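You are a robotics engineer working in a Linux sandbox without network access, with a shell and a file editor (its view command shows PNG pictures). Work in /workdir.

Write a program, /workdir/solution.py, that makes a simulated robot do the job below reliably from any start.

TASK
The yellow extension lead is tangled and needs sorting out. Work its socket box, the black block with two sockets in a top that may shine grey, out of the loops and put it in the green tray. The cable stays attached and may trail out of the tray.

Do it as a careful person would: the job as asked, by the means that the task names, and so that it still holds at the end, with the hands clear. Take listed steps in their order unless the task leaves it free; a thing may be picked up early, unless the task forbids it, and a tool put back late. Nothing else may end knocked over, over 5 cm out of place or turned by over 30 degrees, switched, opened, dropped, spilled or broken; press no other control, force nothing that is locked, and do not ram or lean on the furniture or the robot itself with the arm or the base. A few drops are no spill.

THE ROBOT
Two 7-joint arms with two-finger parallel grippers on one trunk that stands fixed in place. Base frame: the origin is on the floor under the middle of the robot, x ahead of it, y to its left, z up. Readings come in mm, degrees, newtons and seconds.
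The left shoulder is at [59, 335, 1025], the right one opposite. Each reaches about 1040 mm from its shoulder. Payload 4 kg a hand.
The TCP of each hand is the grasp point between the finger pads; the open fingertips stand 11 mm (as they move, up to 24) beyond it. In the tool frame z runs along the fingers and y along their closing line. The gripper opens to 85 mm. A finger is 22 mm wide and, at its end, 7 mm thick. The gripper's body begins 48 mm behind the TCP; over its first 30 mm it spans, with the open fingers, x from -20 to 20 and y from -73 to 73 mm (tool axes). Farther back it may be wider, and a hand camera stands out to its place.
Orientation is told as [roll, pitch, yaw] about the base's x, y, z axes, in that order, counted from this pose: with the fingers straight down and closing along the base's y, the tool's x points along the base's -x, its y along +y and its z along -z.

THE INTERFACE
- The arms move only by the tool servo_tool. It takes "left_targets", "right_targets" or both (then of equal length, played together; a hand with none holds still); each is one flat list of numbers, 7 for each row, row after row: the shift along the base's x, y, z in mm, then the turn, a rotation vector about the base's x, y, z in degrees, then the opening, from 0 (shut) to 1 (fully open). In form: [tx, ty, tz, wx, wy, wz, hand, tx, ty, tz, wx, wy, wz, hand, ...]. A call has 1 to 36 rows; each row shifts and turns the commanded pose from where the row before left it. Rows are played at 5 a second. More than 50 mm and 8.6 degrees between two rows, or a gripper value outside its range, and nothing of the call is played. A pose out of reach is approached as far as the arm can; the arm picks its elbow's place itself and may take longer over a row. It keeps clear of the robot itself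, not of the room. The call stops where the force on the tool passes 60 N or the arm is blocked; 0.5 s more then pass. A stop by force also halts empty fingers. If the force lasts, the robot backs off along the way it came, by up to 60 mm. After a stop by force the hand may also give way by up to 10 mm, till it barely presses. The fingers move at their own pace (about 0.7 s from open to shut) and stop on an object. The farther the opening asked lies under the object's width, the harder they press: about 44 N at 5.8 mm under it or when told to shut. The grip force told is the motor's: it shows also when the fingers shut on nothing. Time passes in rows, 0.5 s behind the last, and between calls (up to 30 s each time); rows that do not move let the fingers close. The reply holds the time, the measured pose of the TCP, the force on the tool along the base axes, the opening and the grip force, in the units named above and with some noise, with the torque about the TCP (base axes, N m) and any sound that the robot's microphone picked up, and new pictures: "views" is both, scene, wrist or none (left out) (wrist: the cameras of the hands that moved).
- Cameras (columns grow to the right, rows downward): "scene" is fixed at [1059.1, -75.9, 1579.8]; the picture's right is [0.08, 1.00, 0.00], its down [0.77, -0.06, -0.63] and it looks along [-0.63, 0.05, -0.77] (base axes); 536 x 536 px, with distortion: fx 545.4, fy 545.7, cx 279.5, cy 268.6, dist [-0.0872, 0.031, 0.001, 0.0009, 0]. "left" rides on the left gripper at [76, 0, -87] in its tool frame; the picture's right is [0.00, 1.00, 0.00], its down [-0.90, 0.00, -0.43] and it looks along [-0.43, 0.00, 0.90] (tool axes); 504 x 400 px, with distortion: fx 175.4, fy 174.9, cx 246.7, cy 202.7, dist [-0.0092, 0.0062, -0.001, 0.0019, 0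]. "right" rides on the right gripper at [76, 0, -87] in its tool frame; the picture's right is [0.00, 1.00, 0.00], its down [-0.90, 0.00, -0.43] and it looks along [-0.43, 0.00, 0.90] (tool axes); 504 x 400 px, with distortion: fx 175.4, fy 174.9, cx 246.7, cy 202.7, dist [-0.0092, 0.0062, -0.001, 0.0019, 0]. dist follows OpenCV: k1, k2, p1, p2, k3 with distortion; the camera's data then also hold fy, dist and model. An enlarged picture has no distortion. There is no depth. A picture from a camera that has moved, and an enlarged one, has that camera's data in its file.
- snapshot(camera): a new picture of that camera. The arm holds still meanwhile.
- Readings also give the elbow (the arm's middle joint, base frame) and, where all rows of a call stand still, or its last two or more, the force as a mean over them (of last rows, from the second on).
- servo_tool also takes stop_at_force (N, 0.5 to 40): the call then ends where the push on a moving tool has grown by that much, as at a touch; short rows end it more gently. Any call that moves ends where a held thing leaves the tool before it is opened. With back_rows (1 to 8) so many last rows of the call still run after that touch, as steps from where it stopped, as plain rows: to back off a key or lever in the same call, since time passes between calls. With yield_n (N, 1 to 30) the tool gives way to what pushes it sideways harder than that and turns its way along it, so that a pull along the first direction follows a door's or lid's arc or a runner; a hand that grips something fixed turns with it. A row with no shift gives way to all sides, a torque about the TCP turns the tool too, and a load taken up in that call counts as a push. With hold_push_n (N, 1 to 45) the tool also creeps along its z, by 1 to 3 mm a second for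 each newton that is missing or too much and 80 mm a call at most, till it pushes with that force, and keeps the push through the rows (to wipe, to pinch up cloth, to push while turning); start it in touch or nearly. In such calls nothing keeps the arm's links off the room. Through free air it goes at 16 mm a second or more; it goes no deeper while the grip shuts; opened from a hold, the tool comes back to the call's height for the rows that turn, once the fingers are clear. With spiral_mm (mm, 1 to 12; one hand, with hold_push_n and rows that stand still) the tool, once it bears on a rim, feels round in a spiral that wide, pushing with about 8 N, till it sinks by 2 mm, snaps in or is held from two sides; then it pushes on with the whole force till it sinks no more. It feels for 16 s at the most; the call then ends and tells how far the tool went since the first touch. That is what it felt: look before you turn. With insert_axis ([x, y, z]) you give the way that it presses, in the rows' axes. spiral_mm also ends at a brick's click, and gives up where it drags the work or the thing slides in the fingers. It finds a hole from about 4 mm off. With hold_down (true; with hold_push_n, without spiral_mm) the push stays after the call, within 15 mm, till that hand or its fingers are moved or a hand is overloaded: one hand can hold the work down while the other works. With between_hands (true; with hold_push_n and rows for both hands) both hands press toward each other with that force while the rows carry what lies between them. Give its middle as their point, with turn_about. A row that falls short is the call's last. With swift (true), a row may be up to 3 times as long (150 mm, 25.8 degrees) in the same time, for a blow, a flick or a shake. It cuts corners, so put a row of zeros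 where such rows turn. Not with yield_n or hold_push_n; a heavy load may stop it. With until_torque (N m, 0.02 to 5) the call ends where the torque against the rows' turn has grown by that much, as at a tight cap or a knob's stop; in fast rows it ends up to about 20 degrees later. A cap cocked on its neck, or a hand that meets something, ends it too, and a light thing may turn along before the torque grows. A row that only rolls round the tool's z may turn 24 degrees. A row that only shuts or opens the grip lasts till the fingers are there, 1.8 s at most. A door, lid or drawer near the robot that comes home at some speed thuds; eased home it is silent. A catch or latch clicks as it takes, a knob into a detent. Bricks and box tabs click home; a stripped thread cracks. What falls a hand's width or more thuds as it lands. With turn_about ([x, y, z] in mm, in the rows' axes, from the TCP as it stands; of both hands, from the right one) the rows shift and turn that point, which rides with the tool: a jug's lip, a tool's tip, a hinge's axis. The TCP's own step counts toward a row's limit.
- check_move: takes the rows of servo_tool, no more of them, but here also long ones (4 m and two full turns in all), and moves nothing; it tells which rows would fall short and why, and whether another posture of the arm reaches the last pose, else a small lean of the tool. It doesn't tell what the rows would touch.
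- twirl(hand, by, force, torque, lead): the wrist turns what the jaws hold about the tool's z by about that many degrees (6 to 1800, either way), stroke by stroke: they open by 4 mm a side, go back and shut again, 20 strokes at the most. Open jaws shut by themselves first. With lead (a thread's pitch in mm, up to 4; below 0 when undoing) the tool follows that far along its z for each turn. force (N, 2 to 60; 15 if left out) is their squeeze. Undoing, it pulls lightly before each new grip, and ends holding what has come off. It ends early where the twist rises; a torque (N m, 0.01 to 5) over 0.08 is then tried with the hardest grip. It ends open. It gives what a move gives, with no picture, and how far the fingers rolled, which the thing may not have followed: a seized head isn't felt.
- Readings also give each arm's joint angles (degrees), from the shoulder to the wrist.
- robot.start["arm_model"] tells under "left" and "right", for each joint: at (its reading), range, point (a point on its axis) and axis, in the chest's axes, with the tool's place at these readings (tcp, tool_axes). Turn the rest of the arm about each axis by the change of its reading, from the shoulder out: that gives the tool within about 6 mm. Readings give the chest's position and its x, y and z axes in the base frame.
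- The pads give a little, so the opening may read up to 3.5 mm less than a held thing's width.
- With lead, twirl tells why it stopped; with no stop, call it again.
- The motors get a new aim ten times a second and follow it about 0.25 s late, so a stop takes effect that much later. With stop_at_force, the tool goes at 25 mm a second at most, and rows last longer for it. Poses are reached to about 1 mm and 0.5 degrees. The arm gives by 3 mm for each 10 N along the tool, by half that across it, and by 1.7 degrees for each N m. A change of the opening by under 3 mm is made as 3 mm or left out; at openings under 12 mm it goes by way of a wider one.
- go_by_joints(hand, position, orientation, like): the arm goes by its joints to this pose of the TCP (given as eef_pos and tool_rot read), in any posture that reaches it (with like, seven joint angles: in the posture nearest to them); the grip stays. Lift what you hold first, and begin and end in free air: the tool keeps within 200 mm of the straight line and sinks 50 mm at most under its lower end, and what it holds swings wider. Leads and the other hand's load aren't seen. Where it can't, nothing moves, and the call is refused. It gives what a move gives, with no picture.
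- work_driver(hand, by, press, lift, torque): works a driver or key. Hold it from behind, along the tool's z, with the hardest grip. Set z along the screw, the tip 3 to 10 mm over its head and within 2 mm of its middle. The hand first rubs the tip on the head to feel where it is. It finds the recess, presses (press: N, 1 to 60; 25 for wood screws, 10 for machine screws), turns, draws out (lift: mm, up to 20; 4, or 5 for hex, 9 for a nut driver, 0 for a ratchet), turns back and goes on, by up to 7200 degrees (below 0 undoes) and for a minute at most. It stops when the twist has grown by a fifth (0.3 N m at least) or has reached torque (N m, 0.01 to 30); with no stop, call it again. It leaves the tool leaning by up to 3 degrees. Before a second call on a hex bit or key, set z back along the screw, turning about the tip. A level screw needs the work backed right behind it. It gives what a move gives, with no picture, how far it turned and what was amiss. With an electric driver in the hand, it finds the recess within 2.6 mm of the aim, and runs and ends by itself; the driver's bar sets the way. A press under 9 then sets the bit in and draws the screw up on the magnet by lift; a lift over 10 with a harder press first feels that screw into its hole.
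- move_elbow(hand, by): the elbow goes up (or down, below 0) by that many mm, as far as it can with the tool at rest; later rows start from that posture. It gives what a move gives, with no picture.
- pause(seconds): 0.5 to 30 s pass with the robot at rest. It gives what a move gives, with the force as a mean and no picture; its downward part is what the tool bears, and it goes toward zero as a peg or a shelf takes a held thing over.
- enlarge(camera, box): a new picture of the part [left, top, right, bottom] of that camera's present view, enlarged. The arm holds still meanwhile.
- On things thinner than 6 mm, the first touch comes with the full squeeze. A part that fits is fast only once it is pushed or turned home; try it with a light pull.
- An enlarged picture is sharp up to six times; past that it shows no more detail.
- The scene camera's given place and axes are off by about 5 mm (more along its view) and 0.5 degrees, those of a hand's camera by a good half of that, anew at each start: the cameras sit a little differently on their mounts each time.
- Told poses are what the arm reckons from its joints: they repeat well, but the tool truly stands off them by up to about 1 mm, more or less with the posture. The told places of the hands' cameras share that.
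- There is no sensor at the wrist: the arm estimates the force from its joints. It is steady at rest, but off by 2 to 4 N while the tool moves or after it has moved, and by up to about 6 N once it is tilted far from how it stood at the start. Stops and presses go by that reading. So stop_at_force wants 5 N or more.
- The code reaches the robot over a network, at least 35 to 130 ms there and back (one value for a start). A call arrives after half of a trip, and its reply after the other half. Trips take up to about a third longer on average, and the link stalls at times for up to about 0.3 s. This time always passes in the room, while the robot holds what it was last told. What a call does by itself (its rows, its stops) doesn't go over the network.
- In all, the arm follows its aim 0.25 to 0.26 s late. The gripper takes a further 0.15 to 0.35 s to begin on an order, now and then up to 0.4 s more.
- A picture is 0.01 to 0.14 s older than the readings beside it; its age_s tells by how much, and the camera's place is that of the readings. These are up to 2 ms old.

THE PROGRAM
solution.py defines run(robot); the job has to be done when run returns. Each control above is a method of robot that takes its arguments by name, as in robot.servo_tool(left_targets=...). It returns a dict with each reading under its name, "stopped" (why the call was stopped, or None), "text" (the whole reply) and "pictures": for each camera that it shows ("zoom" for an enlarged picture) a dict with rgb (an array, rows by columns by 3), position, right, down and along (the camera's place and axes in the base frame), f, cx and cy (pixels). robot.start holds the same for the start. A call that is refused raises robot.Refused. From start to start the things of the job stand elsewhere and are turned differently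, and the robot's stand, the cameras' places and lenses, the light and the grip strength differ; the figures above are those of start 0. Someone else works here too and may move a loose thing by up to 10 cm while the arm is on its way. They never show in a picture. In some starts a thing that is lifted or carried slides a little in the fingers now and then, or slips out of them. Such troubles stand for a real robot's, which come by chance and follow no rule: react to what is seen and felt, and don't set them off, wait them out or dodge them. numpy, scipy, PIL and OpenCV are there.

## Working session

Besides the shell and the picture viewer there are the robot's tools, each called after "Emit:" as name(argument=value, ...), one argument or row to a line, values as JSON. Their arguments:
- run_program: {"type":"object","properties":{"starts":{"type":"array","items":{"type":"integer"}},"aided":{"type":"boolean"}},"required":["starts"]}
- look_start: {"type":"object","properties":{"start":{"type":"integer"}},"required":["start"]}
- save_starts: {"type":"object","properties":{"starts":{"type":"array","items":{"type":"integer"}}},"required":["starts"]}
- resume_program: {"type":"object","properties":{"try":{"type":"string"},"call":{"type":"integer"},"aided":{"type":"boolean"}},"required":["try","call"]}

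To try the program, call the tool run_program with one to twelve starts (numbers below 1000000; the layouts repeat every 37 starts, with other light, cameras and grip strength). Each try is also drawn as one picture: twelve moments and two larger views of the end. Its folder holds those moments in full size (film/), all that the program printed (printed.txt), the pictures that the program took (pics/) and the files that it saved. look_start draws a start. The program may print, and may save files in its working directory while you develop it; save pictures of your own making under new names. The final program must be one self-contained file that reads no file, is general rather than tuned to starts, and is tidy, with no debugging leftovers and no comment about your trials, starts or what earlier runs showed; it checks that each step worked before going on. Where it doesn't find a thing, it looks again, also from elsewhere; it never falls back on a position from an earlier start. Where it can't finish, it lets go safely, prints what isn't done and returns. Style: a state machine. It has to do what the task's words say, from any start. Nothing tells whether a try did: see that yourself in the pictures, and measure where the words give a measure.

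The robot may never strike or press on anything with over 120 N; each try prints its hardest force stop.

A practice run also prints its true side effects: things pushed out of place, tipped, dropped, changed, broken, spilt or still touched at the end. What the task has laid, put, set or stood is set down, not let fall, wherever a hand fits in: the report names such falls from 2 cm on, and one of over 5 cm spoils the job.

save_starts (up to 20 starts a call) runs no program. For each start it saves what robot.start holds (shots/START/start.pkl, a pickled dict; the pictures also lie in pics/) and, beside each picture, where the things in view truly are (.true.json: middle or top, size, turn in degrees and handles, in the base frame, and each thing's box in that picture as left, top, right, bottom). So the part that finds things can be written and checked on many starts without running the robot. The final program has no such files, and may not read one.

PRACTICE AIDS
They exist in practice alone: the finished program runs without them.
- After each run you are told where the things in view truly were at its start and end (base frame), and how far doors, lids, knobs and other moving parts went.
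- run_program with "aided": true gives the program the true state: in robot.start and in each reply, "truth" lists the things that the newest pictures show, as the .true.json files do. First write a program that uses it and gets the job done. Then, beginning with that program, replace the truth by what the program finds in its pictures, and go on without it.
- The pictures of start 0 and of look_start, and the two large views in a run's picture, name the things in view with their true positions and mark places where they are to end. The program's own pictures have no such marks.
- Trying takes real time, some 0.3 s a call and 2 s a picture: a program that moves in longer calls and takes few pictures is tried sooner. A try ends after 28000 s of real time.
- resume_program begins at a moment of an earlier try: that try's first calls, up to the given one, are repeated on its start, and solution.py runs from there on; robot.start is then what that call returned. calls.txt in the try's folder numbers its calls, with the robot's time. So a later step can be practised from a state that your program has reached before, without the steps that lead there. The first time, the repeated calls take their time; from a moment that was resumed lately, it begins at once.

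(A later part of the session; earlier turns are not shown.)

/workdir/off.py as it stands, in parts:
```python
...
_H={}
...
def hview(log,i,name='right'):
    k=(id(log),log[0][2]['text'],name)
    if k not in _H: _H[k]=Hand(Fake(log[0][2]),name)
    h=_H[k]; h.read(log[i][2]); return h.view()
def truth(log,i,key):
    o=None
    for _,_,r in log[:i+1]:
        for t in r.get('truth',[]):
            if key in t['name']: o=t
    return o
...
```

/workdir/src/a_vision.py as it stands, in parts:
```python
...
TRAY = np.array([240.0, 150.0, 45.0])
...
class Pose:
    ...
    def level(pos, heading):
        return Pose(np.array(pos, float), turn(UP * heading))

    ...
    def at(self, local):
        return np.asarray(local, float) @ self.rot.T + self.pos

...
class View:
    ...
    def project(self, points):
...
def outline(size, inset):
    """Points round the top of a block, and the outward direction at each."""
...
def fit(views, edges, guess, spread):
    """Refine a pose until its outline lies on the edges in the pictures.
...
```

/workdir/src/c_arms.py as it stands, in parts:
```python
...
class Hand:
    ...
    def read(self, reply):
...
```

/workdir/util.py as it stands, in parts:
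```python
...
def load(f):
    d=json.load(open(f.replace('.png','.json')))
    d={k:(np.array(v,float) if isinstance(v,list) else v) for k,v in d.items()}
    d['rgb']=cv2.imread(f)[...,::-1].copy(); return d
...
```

```bash
cd /workdir; cut -c1-200 runs/013_start12/full.txt | head -170
```

```text
        T  box [733.0, -224.0, 754.0] 23 178
        T tray [436.0, 145.0, 742.0] -169 0
SURVEY
tray (array([432., 143., 742.]), 10) [0.51 0.1  0.12 0.09]
MEASURE_TRAY
   #1 t=8.6 l [341, 62, 933] [0, 25, -163] [1, -1, 1] 85.0 [86, 17, 29, 118, 23, 43, -92] 
   #2 t=10.2 l [349, 170, 932] [0, 25, -162] [2, 0, 1] 85.0 [81, 6, 34, 132, 33, 37, -90] 
tray (array([440., 147., 735.]), 11) [0.69 0.69 0.71 0.7  0.14]
   #3 t=14.8 l [320, 641, 1024] [0, 0, -130] [1, 0, 0] 85.0 [76, -36, 95, 95, 36, 83, -36] 
INSPECT
   #4 t=20.1 r [574, -205, 878] [0, 25, -170] [0, 0, 0] 85.0 [14, 28, -1, 112, 10, 16, -14] 
   #5 t=21.3 r [672, -291, 869] [0, 25, -170] [-1, 1, -2] 85.0 [-5, 38, -11, 95, 9, 23, 1] 
   #6 t=22.5 r [712, -178, 869] [0, 25, -171] [-1, 0, 0] 85.0 [11, 43, -5, 83, 11, 29, -13] 
box [ 736. -223.  756.] 23 5 0.73 0.53
strands 451 (array([-64., -26.]), array([-40.,  26.]))
UNLOOP
pinch -80 -53.0 21.0 71
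   #7 t=26.6 r [683, -302, 818] [0, 0, -86] [1, -1, -1] 51.1 [-10, 59, -30, 61, 28, 68, 75] 
   #8 t=28.8 r [682, -303, 777] [0, 0, -86] [-1, 1, 1] 51.1 [-10, 61, -29, 63, 29, 62, 75] 
   #9 t=30.5 r [682, -303, 777] [0, 0, -86] [0, 0, 1] 9.4 [-10, 61, -29, 63, 29, 63, 75] 
        T  box [735.0, -224.0, 754.0] 24 178
   #10 t=37.1 r [858, -228, 770] [20, -5, -68] [2, 0, 1] 9.0 [-1, 74, -31, 37, 36, 54, 93] 
        T  box [734.0, -224.0, 754.0] 24 178
   #11 t=38.6 r [859, -228, 770] [20, -5, -68] [-1, 1, 2] 33.9 [0, 75, -31, 35, 36, 55, 93] 
   #12 t=40.3 r [834, -239, 763] [14, -4, -67] [1, 1, -1] 85.0 [-1, 76, -32, 33, 34, 62, 96] 
        T  box [718.0, -228.0, 754.0] 24 174
   #13 t=42.6 r [813, -248, 857] [11, -3, -68] [1, 1, -2] 85.0 [-1, 68, -32, 32, 32, 73, 97] 
        T  box [717.0, -229.0, 754.0] 24 174
INSPECT
   #14 t=46.4 r [581, -208, 876] [0, 25, -171] [1, 0, -1] 85.0 [12, 28, -3, 111, 12, 16, -16] 
   #15 t=47.5 r [677, -293, 866] [0, 25, -171] [0, 0, 0] 85.0 [-6, 38, -12, 94, 11, 23, -2] 
   #16 t=49.5 r [719, -182, 868] [0, 25, -171] [1, 0, -1] 85.0 [10, 44, -5, 82, 11, 30, -12] 
box [ 719. -226.  758.] 24 7 0.88 0.73
strands 0 0
GRASP
   #17 t=52.4 r [712, -228, 821] [0, 42, -156] [0, -1, -1] 85.0 [-12, 48, -21, 102, 18, -7, 9] 
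recheck [ 2.6 -0.3 -0.3] 0.84
   #18 t=55.5 r [714, -230, 760] [-2, 41, -157] [1, 1, -1] 85.0 [-11, 55, -19, 101, 18, -13, 10] 
   #19 t=57.6 r [714, -230, 760] [-2, 41, -157] [1, 1, -2] 65.9 [-11, 55, -19, 101, 18, -13, 10] 
   #20 t=59.9 r [742, -218, 833] [0, 35, -157] [-1, -2, -4] 65.9 [-8, 49, -21, 90, 16, 11, 8] 
        T  box [744.0, -216.0, 827.0] 24 180
CARRY
   #21 t=67.2 r [433, 66, 816] [0, 35, -150] [2, 0, -3] 65.9 [71, 39, 22, 120, -10, -8, -16] 
        T  box [435.0, 67.0, 810.0] 30 179
AIM
held [438.  68. 813.] 30 0 0.69
tray (array([439., 152., 735.]), 11) [0.73 0.74 0.06 0.02 0.03]
SET_DOWN
   #22 t=72.3 r [417, 145, 802] [-1, 35, -9] [1, 1, -3] 65.9 [26, 86, -79, 35, 46, 100, 109] 
        T  box [413.0, 144.0, 797.0] 172 179
        T tray [435.0, 152.0, 742.0] -166 0
   #23 t=75.6 r [418, 147, 750] [1, 34, -7] [0, 1, 1] 65.9 [26, 89, -77, 36, 46, 95, 112] stopped in row 14 (right hand): the force on the tool changed by as much as was asked; the commanded pose now 
        T  box [414.0, 147.0, 745.0] 172 179
        T tray [436.0, 153.0, 742.0] -166 0
held [414. 147. 746.] 172 2 0.71
tray (array([398., 101., 735.]), 104) [0.43 0.47 0.12 0.46]
   #24 t=77.9 r [417, 147, 816] [-1, 34, -8] [1, -1, -3] 65.9 [27, 84, -77, 34, 44, 101, 110] 
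        T  box [413.0, 146.0, 811.0] 173 179
        T tray [440.0, 160.0, 742.0] -163 0
CARRY
   #25 t=80.2 r [472, 23, 818] [0, 33, -58] [-1, 2, -4] 65.9 [-10, 75, -75, 83, 43, 60, 64] 
        T  box [470.0, 25.0, 812.0] 123 178
AIM
held [471.  25. 814.] 123 4 0.75
tray (array([440., 168., 735.]), 17) [0.21 0.66 0.2  0.32 0.07]
The tray has moved.
CARRY
   #26 t=83.8 r [440, 84, 817] [0, 36, -145] [0, 1, -3] 65.9 [66, 39, 18, 119, -8, -11, -13] 
        T  box [442.0, 86.0, 811.0] 35 178
AIM
held [444.  87. 813.] 35 0 0.69
tray (array([443., 167., 735.]), 17) [0.72 0.72 0.72 0.08 0.02]
SET_DOWN
   #27 t=86.6 r [464, 173, 801] [0, 36, -145] [1, -2, -1] 65.9 [71, 47, 21, 102, -11, -1, -15] 
        T  box [467.0, 174.0, 795.0] 35 178
        T tray [440.0, 162.0, 742.0] -163 0
   #28 t=89.8 r [465, 174, 750] [0, 36, -146] [0, 1, 0] 65.9 [69, 53, 18, 101, -12, -6, -16] stopped in row 13 (right hand): the force on the tool changed by as much as was asked; the commanded pose n
        T  box [467.0, 175.0, 745.0] 34 179
        T tray [439.0, 161.0, 742.0] -163 0
held [470. 176. 746.] 35 1 0.68
tray (array([444., 165., 735.]), 15) [0.46 0.19 0.39 0.09 0.47]
   #29 t=92.2 r [464, 173, 750] [0, 36, -146] [1, 0, -2] 85.0 [69, 53, 18, 102, -12, -7, -16] 
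        T  box [468.0, 176.0, 751.0] 34 174
        T tray [439.0, 160.0, 742.0] -163 0
   #30 t=94.1 r [444, 159, 852] [0, 36, -146] [1, 0, -2] 85.0 [75, 40, 25, 105, -12, 4, -15] 
        T  box [468.0, 174.0, 753.0] 36 173
INSPECT
   #31 t=95.7 r [344, 85, 866] [0, 25, -129] [1, 0, -1] 85.0 [63, 26, 7, 118, -4, 11, -2] 
   #32 t=97.7 r [472, 85, 856] [0, 25, -129] [1, 0, -2] 85.0 [41, 35, -4, 102, -3, 17, 10] 
   #33 t=99.7 r [430, 195, 856] [0, 25, -129] [0, 1, -2] 85.0 [59, 41, 5, 90, -3, 24, -2] 
box [468. 176. 756.] 37 5 0.85 0.54
strands 0 0
tray (array([442., 164., 735.]), 18) [0.71 0.71 0.1  0.03 0.13]
GRASP
   #34 t=103.3 r [462, 173, 821] [-2, 30, -145] [0, 1, -2] 85.0 [63, 44, 13, 97, -6, 10, -14] 
recheck [1.2 0.2 0.7] 0.91
   #35 t=107.1 r [463, 172, 761] [-2, 30, -146] [0, 0, -2] 85.0 [63, 51, 12, 98, -7, 4, -15] 
   #36 t=109.2 r [463, 172, 761] [-2, 30, -146] [1, 0, -2] 66.7 [63, 51, 12, 98, -7, 4, -15] 
        T  box [466.0, 175.0, 753.0] 36 173
   #37 t=112.3 r [487, 190, 832] [0, 35, -144] [0, -1, -4] 66.7 [68, 46, 19, 94, -7, 9, -15] 
        T  box [492.0, 192.0, 824.0] 36 176
        T tray [439.0, 168.0, 742.0] -165 0
CARRY
   #38 t=114.2 r [438, 77, 817] [0, 35, -144] [0, 0, -5] 66.7 [63, 38, 16, 119, -5, -10, -13] 
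        T  box [442.0, 80.0, 809.0] 36 177
AIM
held [443.  81. 814.] 37 6 0.7
tray (array([442., 175., 735.]), 16) [0.72 0.73 0.07 0.74 0.05]
SET_DOWN
   #39 t=117.5 r [462, 179, 800] [0, 41, -148] [0, -2, -3] 66.7 [76, 49, 25, 104, -15, -7, -17] 
        T  box [468.0, 182.0, 792.0] 33 176
   #40 t=120.6 r [463, 179, 753] [0, 40, -148] [1, 0, 0] 65.9 [74, 55, 23, 103, -16, -11, -18] stopped in row 12 (right hand): the force on the tool changed by as much as was asked; the commanded pose
        T  box [468.0, 182.0, 745.0] 32 180
        T tray [439.0, 167.0, 742.0] -165 0
held [470. 183. 747.] 33 1 0.71
tray (array([444., 172., 735.]), 14) [0.43 0.18 0.38 0.08 0.46]
   #41 t=123.2 r [462, 178, 753] [0, 40, -148] [-1, 0, 0] 85.0 [75, 55, 23, 104, -16, -12, -18] 
        T  box [470.0, 184.0, 751.0] 32 175
   #42 t=125.1 r [441, 164, 853] [0, 41, -148] [0, -1, -2] 85.0 [82, 42, 30, 108, -16, -2, -16] 
        T  box [469.0, 181.0, 753.0] 34 173
INSPECT
   #43 t=126.7 r [345, 90, 867] [0, 25, -129] [2, 0, -1] 85.0 [63, 27, 7, 117, -5, 11, -1] 
   #44 t=127.9 r [474, 92, 856] [0, 25, -129] [0, 0, -3] 85.0 [41, 36, -4, 101, -4, 19, 11] 
   #45 t=129.1 r [429, 203, 856] [0, 25, -128] [3, 0, -2] 85.0 [60, 42, 5, 89, -3, 26, -2] 
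box [470. 183. 757.] 35 5 0.9 0.59
strands 0 0
tray (array([442., 171., 735.]), 15) [0.66 0.66 0.04 0.08 0.12]
GRASP
   #46 t=133.4 r [464, 179, 822] [-1, 30, -146] [0, -1, -3] 85.0 [67, 45, 17, 95, -6, 13, -18] 
recheck [1.2 0.1 0.7] 0.91
   #47 t=136.5 r [466, 179, 763] [0, 30, -146] [0, 0, -1] 85.0 [66, 52, 16, 95, -7, 7, -19] 
   #48 t=138.6 r [466, 179, 762] [0, 30, -146] [0, 0, -1] 65.9 [66, 52, 16, 95, -7, 7, -19] 
   #49 t=141.1 r [490, 196, 832] [0, 35, -146] [0, -2, -3] 65.9 [69, 47, 21, 93, -6, 10, -19] 
        T  box [494.0, 199.0, 823.0] 34 178
        T tray [440.0, 176.0, 742.0] -168 0
CARRY
   #50 t=143.2 r [436, 86, 817] [0, 35, -147] [0, 0, -2] 65.9 [69, 39, 20, 118, -6, -8, -18] 
        T  box [440.0, 88.0, 808.0] 33 178
AIM
held [441.  89. 812.] 33 4 0.7
tray (array([443., 183., 735.]), 13) [0.74 0.74 0.08 0.74 0.05]
SET_DOWN
   #51 t=146.3 r [463, 186, 802] [0, 39, -148] [-1, -2, -3] 65.9 [76, 50, 26, 101, -12, -2, -22] 
        T  box [468.0, 188.0, 793.0] 32 179
        T tray [440.0, 177.0, 742.0] -168 0
   #52 t=149.4 r [464, 187, 753] [0, 38, -149] [0, 0, 2] 65.9 [75, 55, 24, 100, -13, -6, -22] stopped in row 13 (right hand): the force on the tool changed by as much as was asked; the commanded pose 
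        T  box [469.0, 189.0, 745.0] 32 180
        T tray [439.0, 176.0, 742.0] -168 0
held [469. 190. 748.] 31 0 0.7
tray (array([445., 180., 735.]), 11) [0.47 0.18 0.09]
   #53 t=151.8 r [464, 186, 753] [0, 39, -149] [-1, 1, -1] 85.0 [76, 56, 24, 101, -13, -7, -22] 
        T  box [470.0, 191.0, 752.0] 31 174
        T tray [439.0, 175.0, 742.0] -167 0
   #54 t=153.7 r [442, 172, 853] [0, 39, -149] [1, 0, -2] 85.0 [82, 43, 31, 105, -12, 2, -21] 
        T  box [471.0, 188.0, 753.0] 32 172
INSPECT
   #55 t=156.1 r [346, 98, 868] [0, 25, -128] [0, -2, 0] 85.0 [63, 27, 7, 116, -2, 12, -4] 
   #56 t=158.1 r [473, 99, 859] [0, 25, -128] [0, 0, -2] 85.0 [41, 36, -4, 100, -2, 19, 10] 
   #57 t=160.0 r [429, 210, 859] [0, 25, -128] [1, 1, -1] 85.0 [58, 42, 3, 88, -2, 26, -3] 
box [471. 191. 757.] 33 5 0.89 0.58
strands 0 0
tray (array([442., 178., 735.]), 13) [0.7  0.7  0.17 0.04 0.09]
GRASP
   #58 t=162.8 r [465, 186, 822] [-2, 30, -148] [0, -2, -1] 85.0 [68, 46, 17, 93, -4, 15, -22] 
recheck [ 1.2 -0.7  2.1] 0.91
   #59 t=166.6 r [466, 186, 763] [-2, 30, -149] [2, -1, 0] 85.0 [67, 52, 17, 94, -5, 8, -23] 
   #60 t=168.6 r [466, 186, 763] [-2, 30, -149] [1, -1, 0] 66.3 [67, 52, 17, 94, -5, 8, -23] 
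        T  box [470.0, 189.0, 753.0] 33 173
   #61 t=171.7 r [491, 201, 832] [0, 35, -148] [0, -1, -5] 66.3 [70, 48, 22, 91, -4, 12, -23] 
        T  box [496.0, 204.0, 822.0] 33 177
```

```bash
cd /workdir; cut -c1-200 runs/013_start14/full.txt | sed -n 40,130p; cat lm.py
```

```text
        T  box [697.0, -217.0, 820.0] 23 179
CARRY
   #21 t=62.0 r [474, 182, 814] [0, 35, -158] [0, 0, -4] 66.0 [80, 51, 33, 94, -10, 12, -34] 
        T  box [480.0, 183.0, 806.0] 22 179
AIM
held [480. 184. 807.] 22 2 0.71
tray (array([507., 280., 732.]), 4) [0.67 0.67 0.07 0.67 0.22]
SET_DOWN
   #22 t=65.0 r [528, 279, 799] [0, 33, -158] [0, 0, -4] 66.0 [74, 63, 31, 64, -11, 31, -35] 
        T  box [533.0, 280.0, 791.0] 21 177
   #23 t=67.9 r [528, 279, 757] [0, 33, -158] [-2, 1, -1] 66.0 [73, 67, 30, 64, -11, 28, -36] stopped in row 12 (right hand): the force on the tool changed by as much as was asked; the commanded pose 
        T  box [533.0, 280.0, 748.0] 21 176
        T tray [497.0, 264.0, 742.0] -176 0
held [533. 282. 751.] 21 3 0.72
tray (array([503., 261., 732.]), 3) [0.38 0.33 0.14 0.04]
   #24 t=70.2 r [527, 279, 815] [0, 36, -158] [0, 2, -3] 66.0 [76, 62, 34, 67, -10, 28, -37] 
        T  box [534.0, 281.0, 807.0] 21 180
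        T tray [496.0, 261.0, 742.0] -175 0
CARRY
   #25 t=71.9 r [479, 195, 814] [0, 36, -158] [0, 1, -4] 66.0 [80, 52, 33, 91, -9, 14, -35] 
        T  box [485.0, 197.0, 806.0] 22 179
AIM
held [485. 198. 808.] 21 0 0.71
tray (array([501., 273., 732.]), 5) [0.72 0.72 0.05 0.71 0.01]
SET_DOWN
   #26 t=74.5 r [524, 272, 800] [0, 36, -157] [0, -1, -3] 66.0 [76, 61, 31, 70, -9, 24, -36] 
        T  box [531.0, 274.0, 792.0] 23 180
   #27 t=77.6 r [522, 274, 753] [0, 36, -157] [0, 1, -1] 66.0 [76, 66, 31, 69, -10, 21, -37] stopped in row 13 (right hand): the force on the tool changed by as much as was asked; the commanded pose n
        T  box [528.0, 275.0, 745.0] 23 179
        T tray [495.0, 259.0, 742.0] -174 0
held [528. 277. 747.] 23 0 0.72
tray (array([502., 254., 732.]), 5) [0.41 0.33 0.13 0.05 0.03]
   #28 t=79.9 r [523, 272, 814] [0, 36, -156] [0, 1, -4] 66.0 [76, 60, 31, 70, -8, 25, -35] 
        T  box [529.0, 274.0, 806.0] 23 180
        T tray [492.0, 250.0, 742.0] -172 0
CARRY
   #29 t=81.6 r [475, 188, 817] [0, 36, -157] [0, 1, -4] 66.0 [80, 51, 32, 94, -8, 11, -35] 
        T  box [482.0, 190.0, 809.0] 23 180
AIM
held [481. 191. 811.] 23 2 0.7
tray (array([498., 262., 732.]), 7) [0.71 0.71 0.2  0.7  0.01]
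SET_DOWN
   #30 t=84.6 r [520, 262, 799] [0, 35, -154] [1, 0, -4] 66.0 [73, 59, 27, 73, -8, 22, -32] 
        T  box [526.0, 263.0, 791.0] 25 178
   #31 t=87.6 r [520, 263, 755] [0, 34, -154] [0, 1, -1] 66.0 [73, 64, 27, 72, -8, 20, -33] stopped in row 12 (right hand): the force on the tool changed by as much as was asked; the commanded pose no
        T  box [526.0, 265.0, 747.0] 25 178
        T tray [491.0, 248.0, 742.0] -171 0
held [526. 266. 748.] 25 1 0.72
tray (array([497., 244., 732.]), 9) [0.38 0.32 0.14 0.04]
   #32 t=90.1 r [521, 262, 814] [0, 35, -154] [0, 0, -5] 66.0 [74, 58, 28, 73, -7, 23, -32] 
        T  box [527.0, 264.0, 806.0] 26 179
        T tray [489.0, 242.0, 742.0] -170 0
CARRY
   #33 t=91.9 r [474, 175, 817] [0, 35, -154] [0, 1, -5] 66.0 [76, 48, 28, 96, -6, 10, -30] 
        T  box [480.0, 177.0, 809.0] 26 178
AIM
held [479. 178. 811.] 26 0 0.71
tray (array([494., 254., 732.]), 10) [0.69 0.7  0.69 0.06 0.04]
SET_DOWN
   #34 t=95.1 r [517, 255, 800] [0, 35, -152] [1, 0, -4] 66.0 [72, 58, 25, 76, -6, 19, -30] 
        T  box [523.0, 257.0, 792.0] 28 178
   #35 t=98.2 r [516, 256, 755] [0, 34, -152] [0, 2, -1] 66.0 [72, 62, 25, 75, -7, 16, -31] stopped in row 13 (right hand): the force on the tool changed by as much as was asked; the commanded pose no
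        T  box [521.0, 258.0, 747.0] 28 178
        T tray [489.0, 240.0, 742.0] -169 0
held [521. 259. 749.] 27 1 0.72
tray (array([495., 236., 732.]), 10) [0.38 0.33 0.15 0.03]
   #36 t=100.7 r [516, 255, 815] [0, 36, -152] [0, 0, -4] 66.0 [73, 56, 26, 77, -6, 20, -30] 
        T  box [522.0, 257.0, 807.0] 28 179
        T tray [486.0, 234.0, 742.0] -168 0
CARRY
   #37 t=102.6 r [473, 167, 816] [0, 35, -152] [1, 0, -4] 66.0 [74, 47, 26, 99, -5, 6, -28] 
        T  box [479.0, 169.0, 808.0] 28 179
AIM
held [478. 170. 810.] 27 0 0.71
tray (array([491., 245., 732.]), 12) [0.7  0.69 0.05 0.02 0.07]
SET_DOWN
   #38 t=105.7 r [513, 246, 799] [0, 35, -149] [-1, 0, -2] 66.0 [70, 56, 23, 80, -4, 15, -27] 
        T  box [519.0, 249.0, 791.0] 31 179
   #39 t=108.8 r [512, 248, 753] [0, 35, -149] [0, 2, 0] 66.0 [70, 61, 23, 79, -5, 12, -28] stopped in row 12 (right hand): the force on the tool changed by as much as was asked; the commanded pose no
        T  box [518.0, 250.0, 745.0] 31 179
        T tray [486.0, 231.0, 742.0] -167 0
held [517. 252. 748.] 30 1 0.73
tray (array([494., 228., 732.]), 13) [0.35 0.14 0.34 0.06]
   #40 t=111.4 r [513, 247, 814] [0, 36, -149] [-1, 1, -4] 66.0 [71, 54, 23, 80, -4, 16, -27] 
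        T  box [519.0, 249.0, 806.0] 31 180
        T tray [484.0, 223.0, 742.0] -165 0
CARRY
   #41 t=113.1 r [472, 155, 816] [0, 36, -149] [0, 2, -4] 66.0 [72, 46, 23, 103, -3, 1, -26] 
        T  box [478.0, 158.0, 807.0] 31 180
AIM
held [477. 159. 810.] 30 1 0.71
# lm.py COLS run:idx[:cam] ...
import sys,pickle,cv2,numpy as np,glob
cols=int(sys.argv[1]); ims=[]; L={}
for a in sys.argv[2:]:
    p=a.split(':'); d='runs/'+p[0].replace('_','_start')
    if d not in L: L[d]=pickle.load(open(d+'/log.pkl','rb'))
    P=L[d][int(p[1])][2]['pictures']; im=cv2.resize(P[p[2] if len(p)>2 else list(P)[0]]['rgb'][...,::-1].copy(),(504,400))
    cv2.putText(im,a,(4,14),0,.5,(0,255,255),1); ims.append(im)
while len(ims)%cols: ims.append(ims[0]*0)
cv2.imwrite('pics/m.png',np.vstack([np.hstack(ims[i:i+cols]) for i in range(0,len(ims),cols)]))
```

```bash
cd /workdir; sed -n 1,12p runs/013_start14/full.txt | cut -c1-200; python - <<'E'
import pickle,glob
for d in sorted(glob.glob('runs/013*')):
    L=pickle.load(open(d+'/log.pkl','rb'))
    for t in L[0][2]['truth']:
        if 'tray' in t['name'] or 'box' in t['name']: print(d,t)
E
python lm.py 3 013_14:1 013_14:2 013_14:21 013_14:23 013_12:21 013_12:33; cat off.py t9.py
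```

```text
        T  box [683.0, -224.0, 754.0] 23 178
        T tray [499.0, 267.0, 742.0] -177 0
SURVEY
tray (array([495., 270., 744.]), 3) [0.49 0.21 0.13 0.09]
MEASURE_TRAY
   #1 t=6.8 l [388, 329, 933] [0, 25, 126] [-2, -1, -2] 85.2 [-29, 8, -7, 129, -36, 43, 102] 
   #2 t=8.0 l [494, 356, 933] [0, 25, 127] [-3, 0, -1] 85.2 [-25, 20, -6, 111, -31, 46, 94] 
tray (array([501., 266., 732.]), 4) [0.7  0.7  0.08 0.07]
   #3 t=12.5 l [316, 642, 1025] [0, 0, -130] [-1, 2, -1] 85.2 [-30, 15, 26, 94, -6, 72, 8] 
INSPECT
   #4 t=17.8 r [535, -211, 863] [0, 25, -170] [1, 1, -3] 85.2 [19, 26, 5, 120, 0, 9, -5] 
   #5 t=19.1 r [631, -296, 851] [0, 25, -170] [-1, 1, -2] 85.2 [-3, 35, -7, 105, 1, 16, 8] 
runs/013_start1 {'name': 'black socket box', 'centre': [683.0, -224.0, 754.0], 'size': [142.0, 66.0, 40.0], 'yaw': -157.0, 'tilt': 178, 'foot_top_z': [731.0, 776.0]}
runs/013_start1 {'name': 'pale green tray', 'centre': [421.0, 313.0, 742.0], 'size': [240.0, 150.0, 45.0], 'yaw': 142.0, 'tilt': 0, 'foot_top_z': [720.0, 765.0]}
runs/013_start12 {'name': 'black socket box', 'centre': [733.0, -224.0, 754.0], 'size': [142.0, 66.0, 40.0], 'yaw': -157.0, 'tilt': 178, 'foot_top_z': [731.0, 776.0]}
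runs/013_start12 {'name': 'pale green tray', 'centre': [436.0, 145.0, 742.0], 'size': [240.0, 150.0, 45.0], 'yaw': 11.0, 'tilt': 0, 'foot_top_z': [720.0, 765.0]}
runs/013_start14 {'name': 'black socket box', 'centre': [683.0, -224.0, 754.0], 'size': [142.0, 66.0, 40.0], 'yaw': -157.0, 'tilt': 178, 'foot_top_z': [731.0, 776.0]}
runs/013_start14 {'name': 'pale green tray', 'centre': [499.0, 267.0, 742.0], 'size': [240.0, 150.0, 45.0], 'yaw': 3.0, 'tilt': 0, 'foot_top_z': [720.0, 765.0]}
runs/013_start19 {'name': 'black socket box', 'centre': [683.0, -274.0, 754.0], 'size': [142.0, 66.0, 40.0], 'yaw': -157.0, 'tilt': 178, 'foot_top_z': [731.0, 776.0]}
runs/013_start19 {'name': 'pale green tray', 'centre': [329.0, 19.0, 742.0], 'size': [240.0, 150.0, 45.0], 'yaw': -96.0, 'tilt': 0, 'foot_top_z': [720.0, 765.0]}
runs/013_start2 {'name': 'black socket box', 'centre': [733.0, -224.0, 754.0], 'size': [142.0, 66.0, 40.0], 'yaw': -157.0, 'tilt': 178, 'foot_top_z': [731.0, 776.0]}
runs/013_start2 {'name': 'pale green tray', 'centre': [561.0, 144.0, 742.0], 'size': [240.0, 150.0, 45.0], 'yaw': -102.0, 'tilt': 0, 'foot_top_z': [720.0, 765.0]}
runs/013_start3 {'name': 'black socket box', 'centre': [733.0, -224.0, 754.0], 'size': [142.0, 66.0, 40.0], 'yaw': -157.0, 'tilt': 178, 'foot_top_z': [731.0, 776.0]}
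runs/013_start3 {'name': 'pale green tray', 'centre': [474.0, 431.0, 742.0], 'size': [240.0, 150.0, 45.0], 'yaw': -73.0, 'tilt': 0, 'foot_top_z': [720.0, 765.0]}
runs/013_start7 {'name': 'black socket box', 'centre': [683.0, -224.0, 754.0], 'size': [142.0, 66.0, 40.0], 'yaw': -157.0, 'tilt': 178, 'foot_top_z': [731.0, 776.0]}
runs/013_start7 {'name': 'pale green tray', 'centre': [322.0, 295.0, 742.0], 'size': [240.0, 150.0, 45.0], 'yaw': -86.0, 'tilt': 0, 'foot_top_z': [720.0, 765.0]}
runs/013_start8 {'name': 'black socket box', 'centre': [733.0, -324.0, 754.0], 'size': [142.0, 66.0, 40.0], 'yaw': -157.0, 'tilt': 178, 'foot_top_z': [731.0, 776.0]}
runs/013_start8 {'name': 'pale green tray', 'centre': [479.0, 309.0, 742.0], 'size': [240.0, 150.0, 45.0], 'yaw': 76.0, 'tilt': 0, 'foot_top_z': [720.0, 765.0]}
import pickle,glob,time,sys
for f in sorted(glob.glob('src/[a-d]_*.py')): exec(open(f).read())
_H={}
class Fake:
    def __init__(s,r): s.start=r
def hview(log,i,name='right'):
    k=(id(log),log[0][2]['text'],name)
    if k not in _H: _H[k]=Hand(Fake(log[0][2]),name)
    h=_H[k]; h.read(log[i][2]); return h.view()
def truth(log,i,key):
    o=None
    for _,_,r in log[:i+1]:
        for t in r.get('truth',[]):
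            if key in t['name']: o=t
    return o
def ortho(view,rgb,pose,z,U=(-130,130),V=(-80,80)):
    g=pose.at(grid(np.arange(*U),np.arange(*V),z)); return cv2.remap(rgb,view.project(g),None,cv2.INTER_LINEAR)[::-1,::-1].copy()
exec(open('off.py').read())
for d in sys.argv[1:]:
    log=pickle.load(open(d+'/log.pkl','rb')); print(d)
    for i,(n,kw,r) in enumerate(log):
        for h in('left','right'):
            if h in r.get('pictures',{}) and n!='snapshot':
                v=hview(log,i,h)
                if abs(r[h+'_finger_gap']-66)<3 and i<36:
                    b=truth(log,i,'box'); t=truth(log,i,'tray'); print(i,'T',b['centre'],wrap(b['yaw']+180),180-b['tilt'],end=' ')
                    g=Pose.level(b['centre'],b['yaw']+180)@Pose.level([7,0,11],0)
                    q=find_held_box(v,g) or g; v.hide(q.at(corners(BOX+4)))
                    print('      T',t['centre'],t['yaw']%180,end=' ')
                    find_tray([v],search([v],'green patch',TRAY,[766],t['centre'],300)[:4],2,.5)
```

View /workdir/pics/m.png

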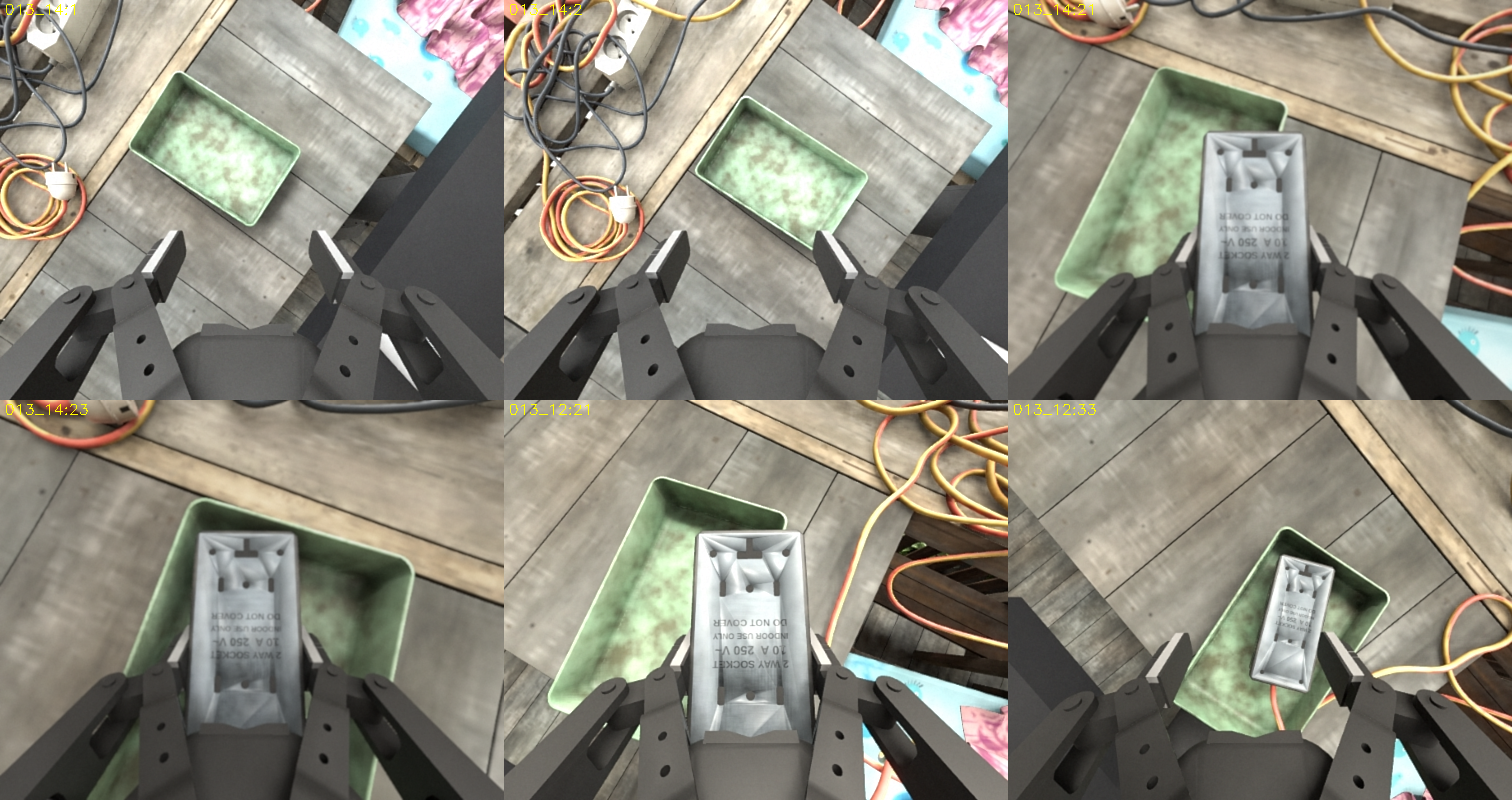

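```bash
cd /workdir; cat > t11.py <<'E'
exec(open('off.py').read())
ims=[]
for d in sorted(glob.glob('runs/01[23]*')):
    log=pickle.load(open(d+'/log.pkl','rb'))
    h=list(log[1][2]['pictures'])[0]
    vs=[hview(log,i,h) for i in (1,2)]
    t=truth(log,0,'tray'); T=Pose.level(np.array(t['centre'])+[0,0,.5],t['yaw'])
    H=_H[(id(log),log[0][2]['text'],h)]
    f,s=fit(vs,tray_edges,T,[12,12,12,0,0,6])
    singles=[(fit([v],tray_edges,T,[12,12,12,0,0,6])[0].pos-T.pos).round(1) for v in vs]
    print(d,h,H.camera_error,round(H.camera_score,2),(f.pos-T.pos).round(1),round(s,2),*singles)
    if d[-2:] in('12','14','t7'):
        v=vs[0]; im=log[1][2]['pictures'][h]['rgb'][...,::-1].copy()
        c=v.project(T.pos[None])[0].astype(int); x0,y0=c[0]-105,c[1]-95
        g=cv2.cvtColor((v.layers['green']*255).astype(np.uint8),cv2.COLOR_GRAY2BGR)
        row=[]
        for a in (im,g):
            a=cv2.resize(a[y0:y0+190,x0:x0+210],None,fx=3,fy=3,interpolation=cv2.INTER_CUBIC)
            for P,col in((T,(0,0,255)),(f,(255,0,0))):
                for p in v.project(P.at(outline(TRAY,0)[0])): cv2.circle(a,tuple(((p-[x0,y0])*3+1).astype(int)),1,col,-1)
            row.append(a)
        ims.append(np.vstack(row))
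cv2.imwrite('pics/m.png',np.hstack(ims))
E
python t11.py
```

```text
Traceback (most recent call last):
  File "/workdir/t11.py", line 5, in <module>
    h=list(log[1][2]['pictures'])[0]
      ~~~~~~~~~~~~~~~~~~~~~~~~~~~^^^
IndexError: list index out of range
```

View /workdir/pics/m.png

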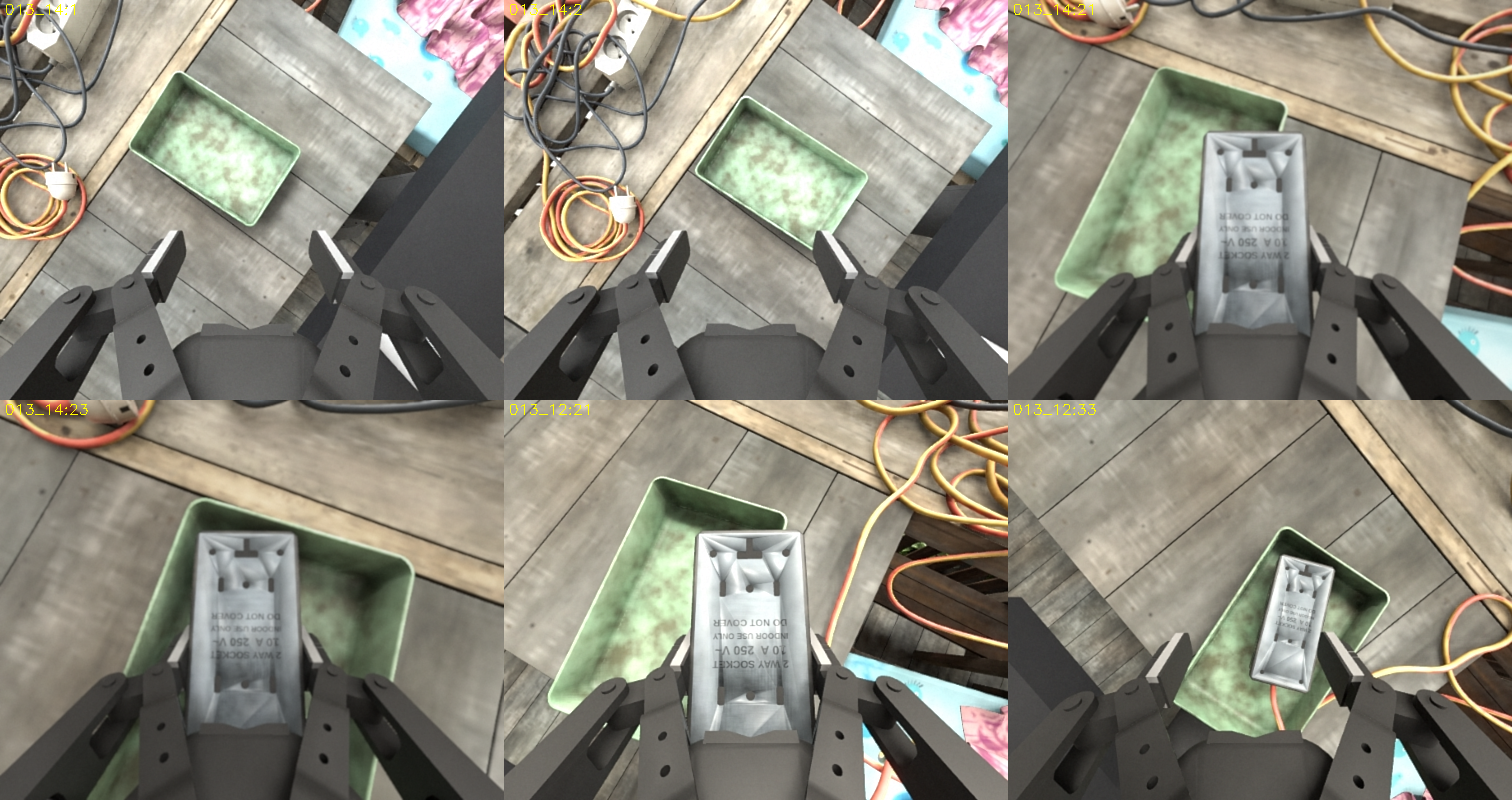

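```bash
cd /workdir; python - <<'E'
s=open('t11.py').read()
s=s.replace("""    h=list(log[1][2]['pictures'])[0]
    vs=[hview(log,i,h) for i in (1,2)]""","""    I=[i for i in range(1,8) if log[i][2].get('pictures')][:2]
    h=list(log[I[0]][2]['pictures'])[0]
    hview(log,0,h)
    vs=[hview(log,i,h) for i in I]""").replace("log[1][2]['pictures'][h]","log[I[0]][2]['pictures'][h]")
open('t11.py','w').write(s)
E
python t11.py
```

```text
runs/012_start0 right [ 2.25 -1.5   3.75] 0.72 [-22.9   3.4  -8.6] 0.55 [-22.9   3.4  -8.6] [ 0. -0.  0.]
runs/012_start11 right [3.75 0.75 1.5 ] 0.89 [ 0. -0.  0.] 0.0 [ 0. -0.  0.] [ 0. -0.  0.]
runs/012_start19 right [ 3.75  6.   -5.25] 0.77 [0.1 3.5 3.9] 0.5 [0.1 3.5 3.9] [0. 0. 0.]
runs/012_start2 right [3.   2.25 3.  ] 0.83 [-3.3  9.8 -4.3] 0.64 [ -4.5  19.6 -16.7] [-14.4  19.5 -13.3]
runs/013_start1 left [ 0.75 -0.75 -6.75] 0.78 [-0.9 -0.9  0.3] 0.82 [-1.1 -1.2  0.2] [-0.8 -0.5  0.3]
runs/013_start12 left [-6.    2.25  7.5 ] 0.74 [-3.7  0.6  0.5] 0.72 [-3.7  1.  -0. ] [ 4.6 -0.4 -9.7]
runs/013_start14 left [-3.75  0.75  1.5 ] 0.76 [  1.9  -1.6 -10.6] 0.74 [-4.1 -0.5 -4.3] [  1.5  -2.5 -11.7]
runs/013_start19 left [-3.   -0.75  1.5 ] 0.78 [-1.9 -1.7 -1.7] 0.74 [-2.1 -3.3  2. ] [ 2.4 -2.7 -6.9]
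runs/013_start2 left [-3.    1.5   0.75] 0.79 [-0.9  2.5 -0.6] 0.83 [-1.   2.2  0.2] [-1.   2.4 -1.6]
runs/013_start3 left [-3.75  1.5   6.75] 0.71 [-3.6  0.9 -1.6] 0.69 [-3.2  1.2 -3.9] [-3.8  0.8  0.4]
runs/013_start7 left [-0.75  1.5  -2.25] 0.7 [-1.6  1.4 -0.1] 0.81 [-1.9  1.4 -0.5] [-0.9  1.6  1. ]
runs/013_start8 left [-3.75  3.    3.75] 0.88 [-3.6  0.1 -1. ] 0.76 [-2.8 -0.7 -3.3] [-4.3  0.3  0.2]
```

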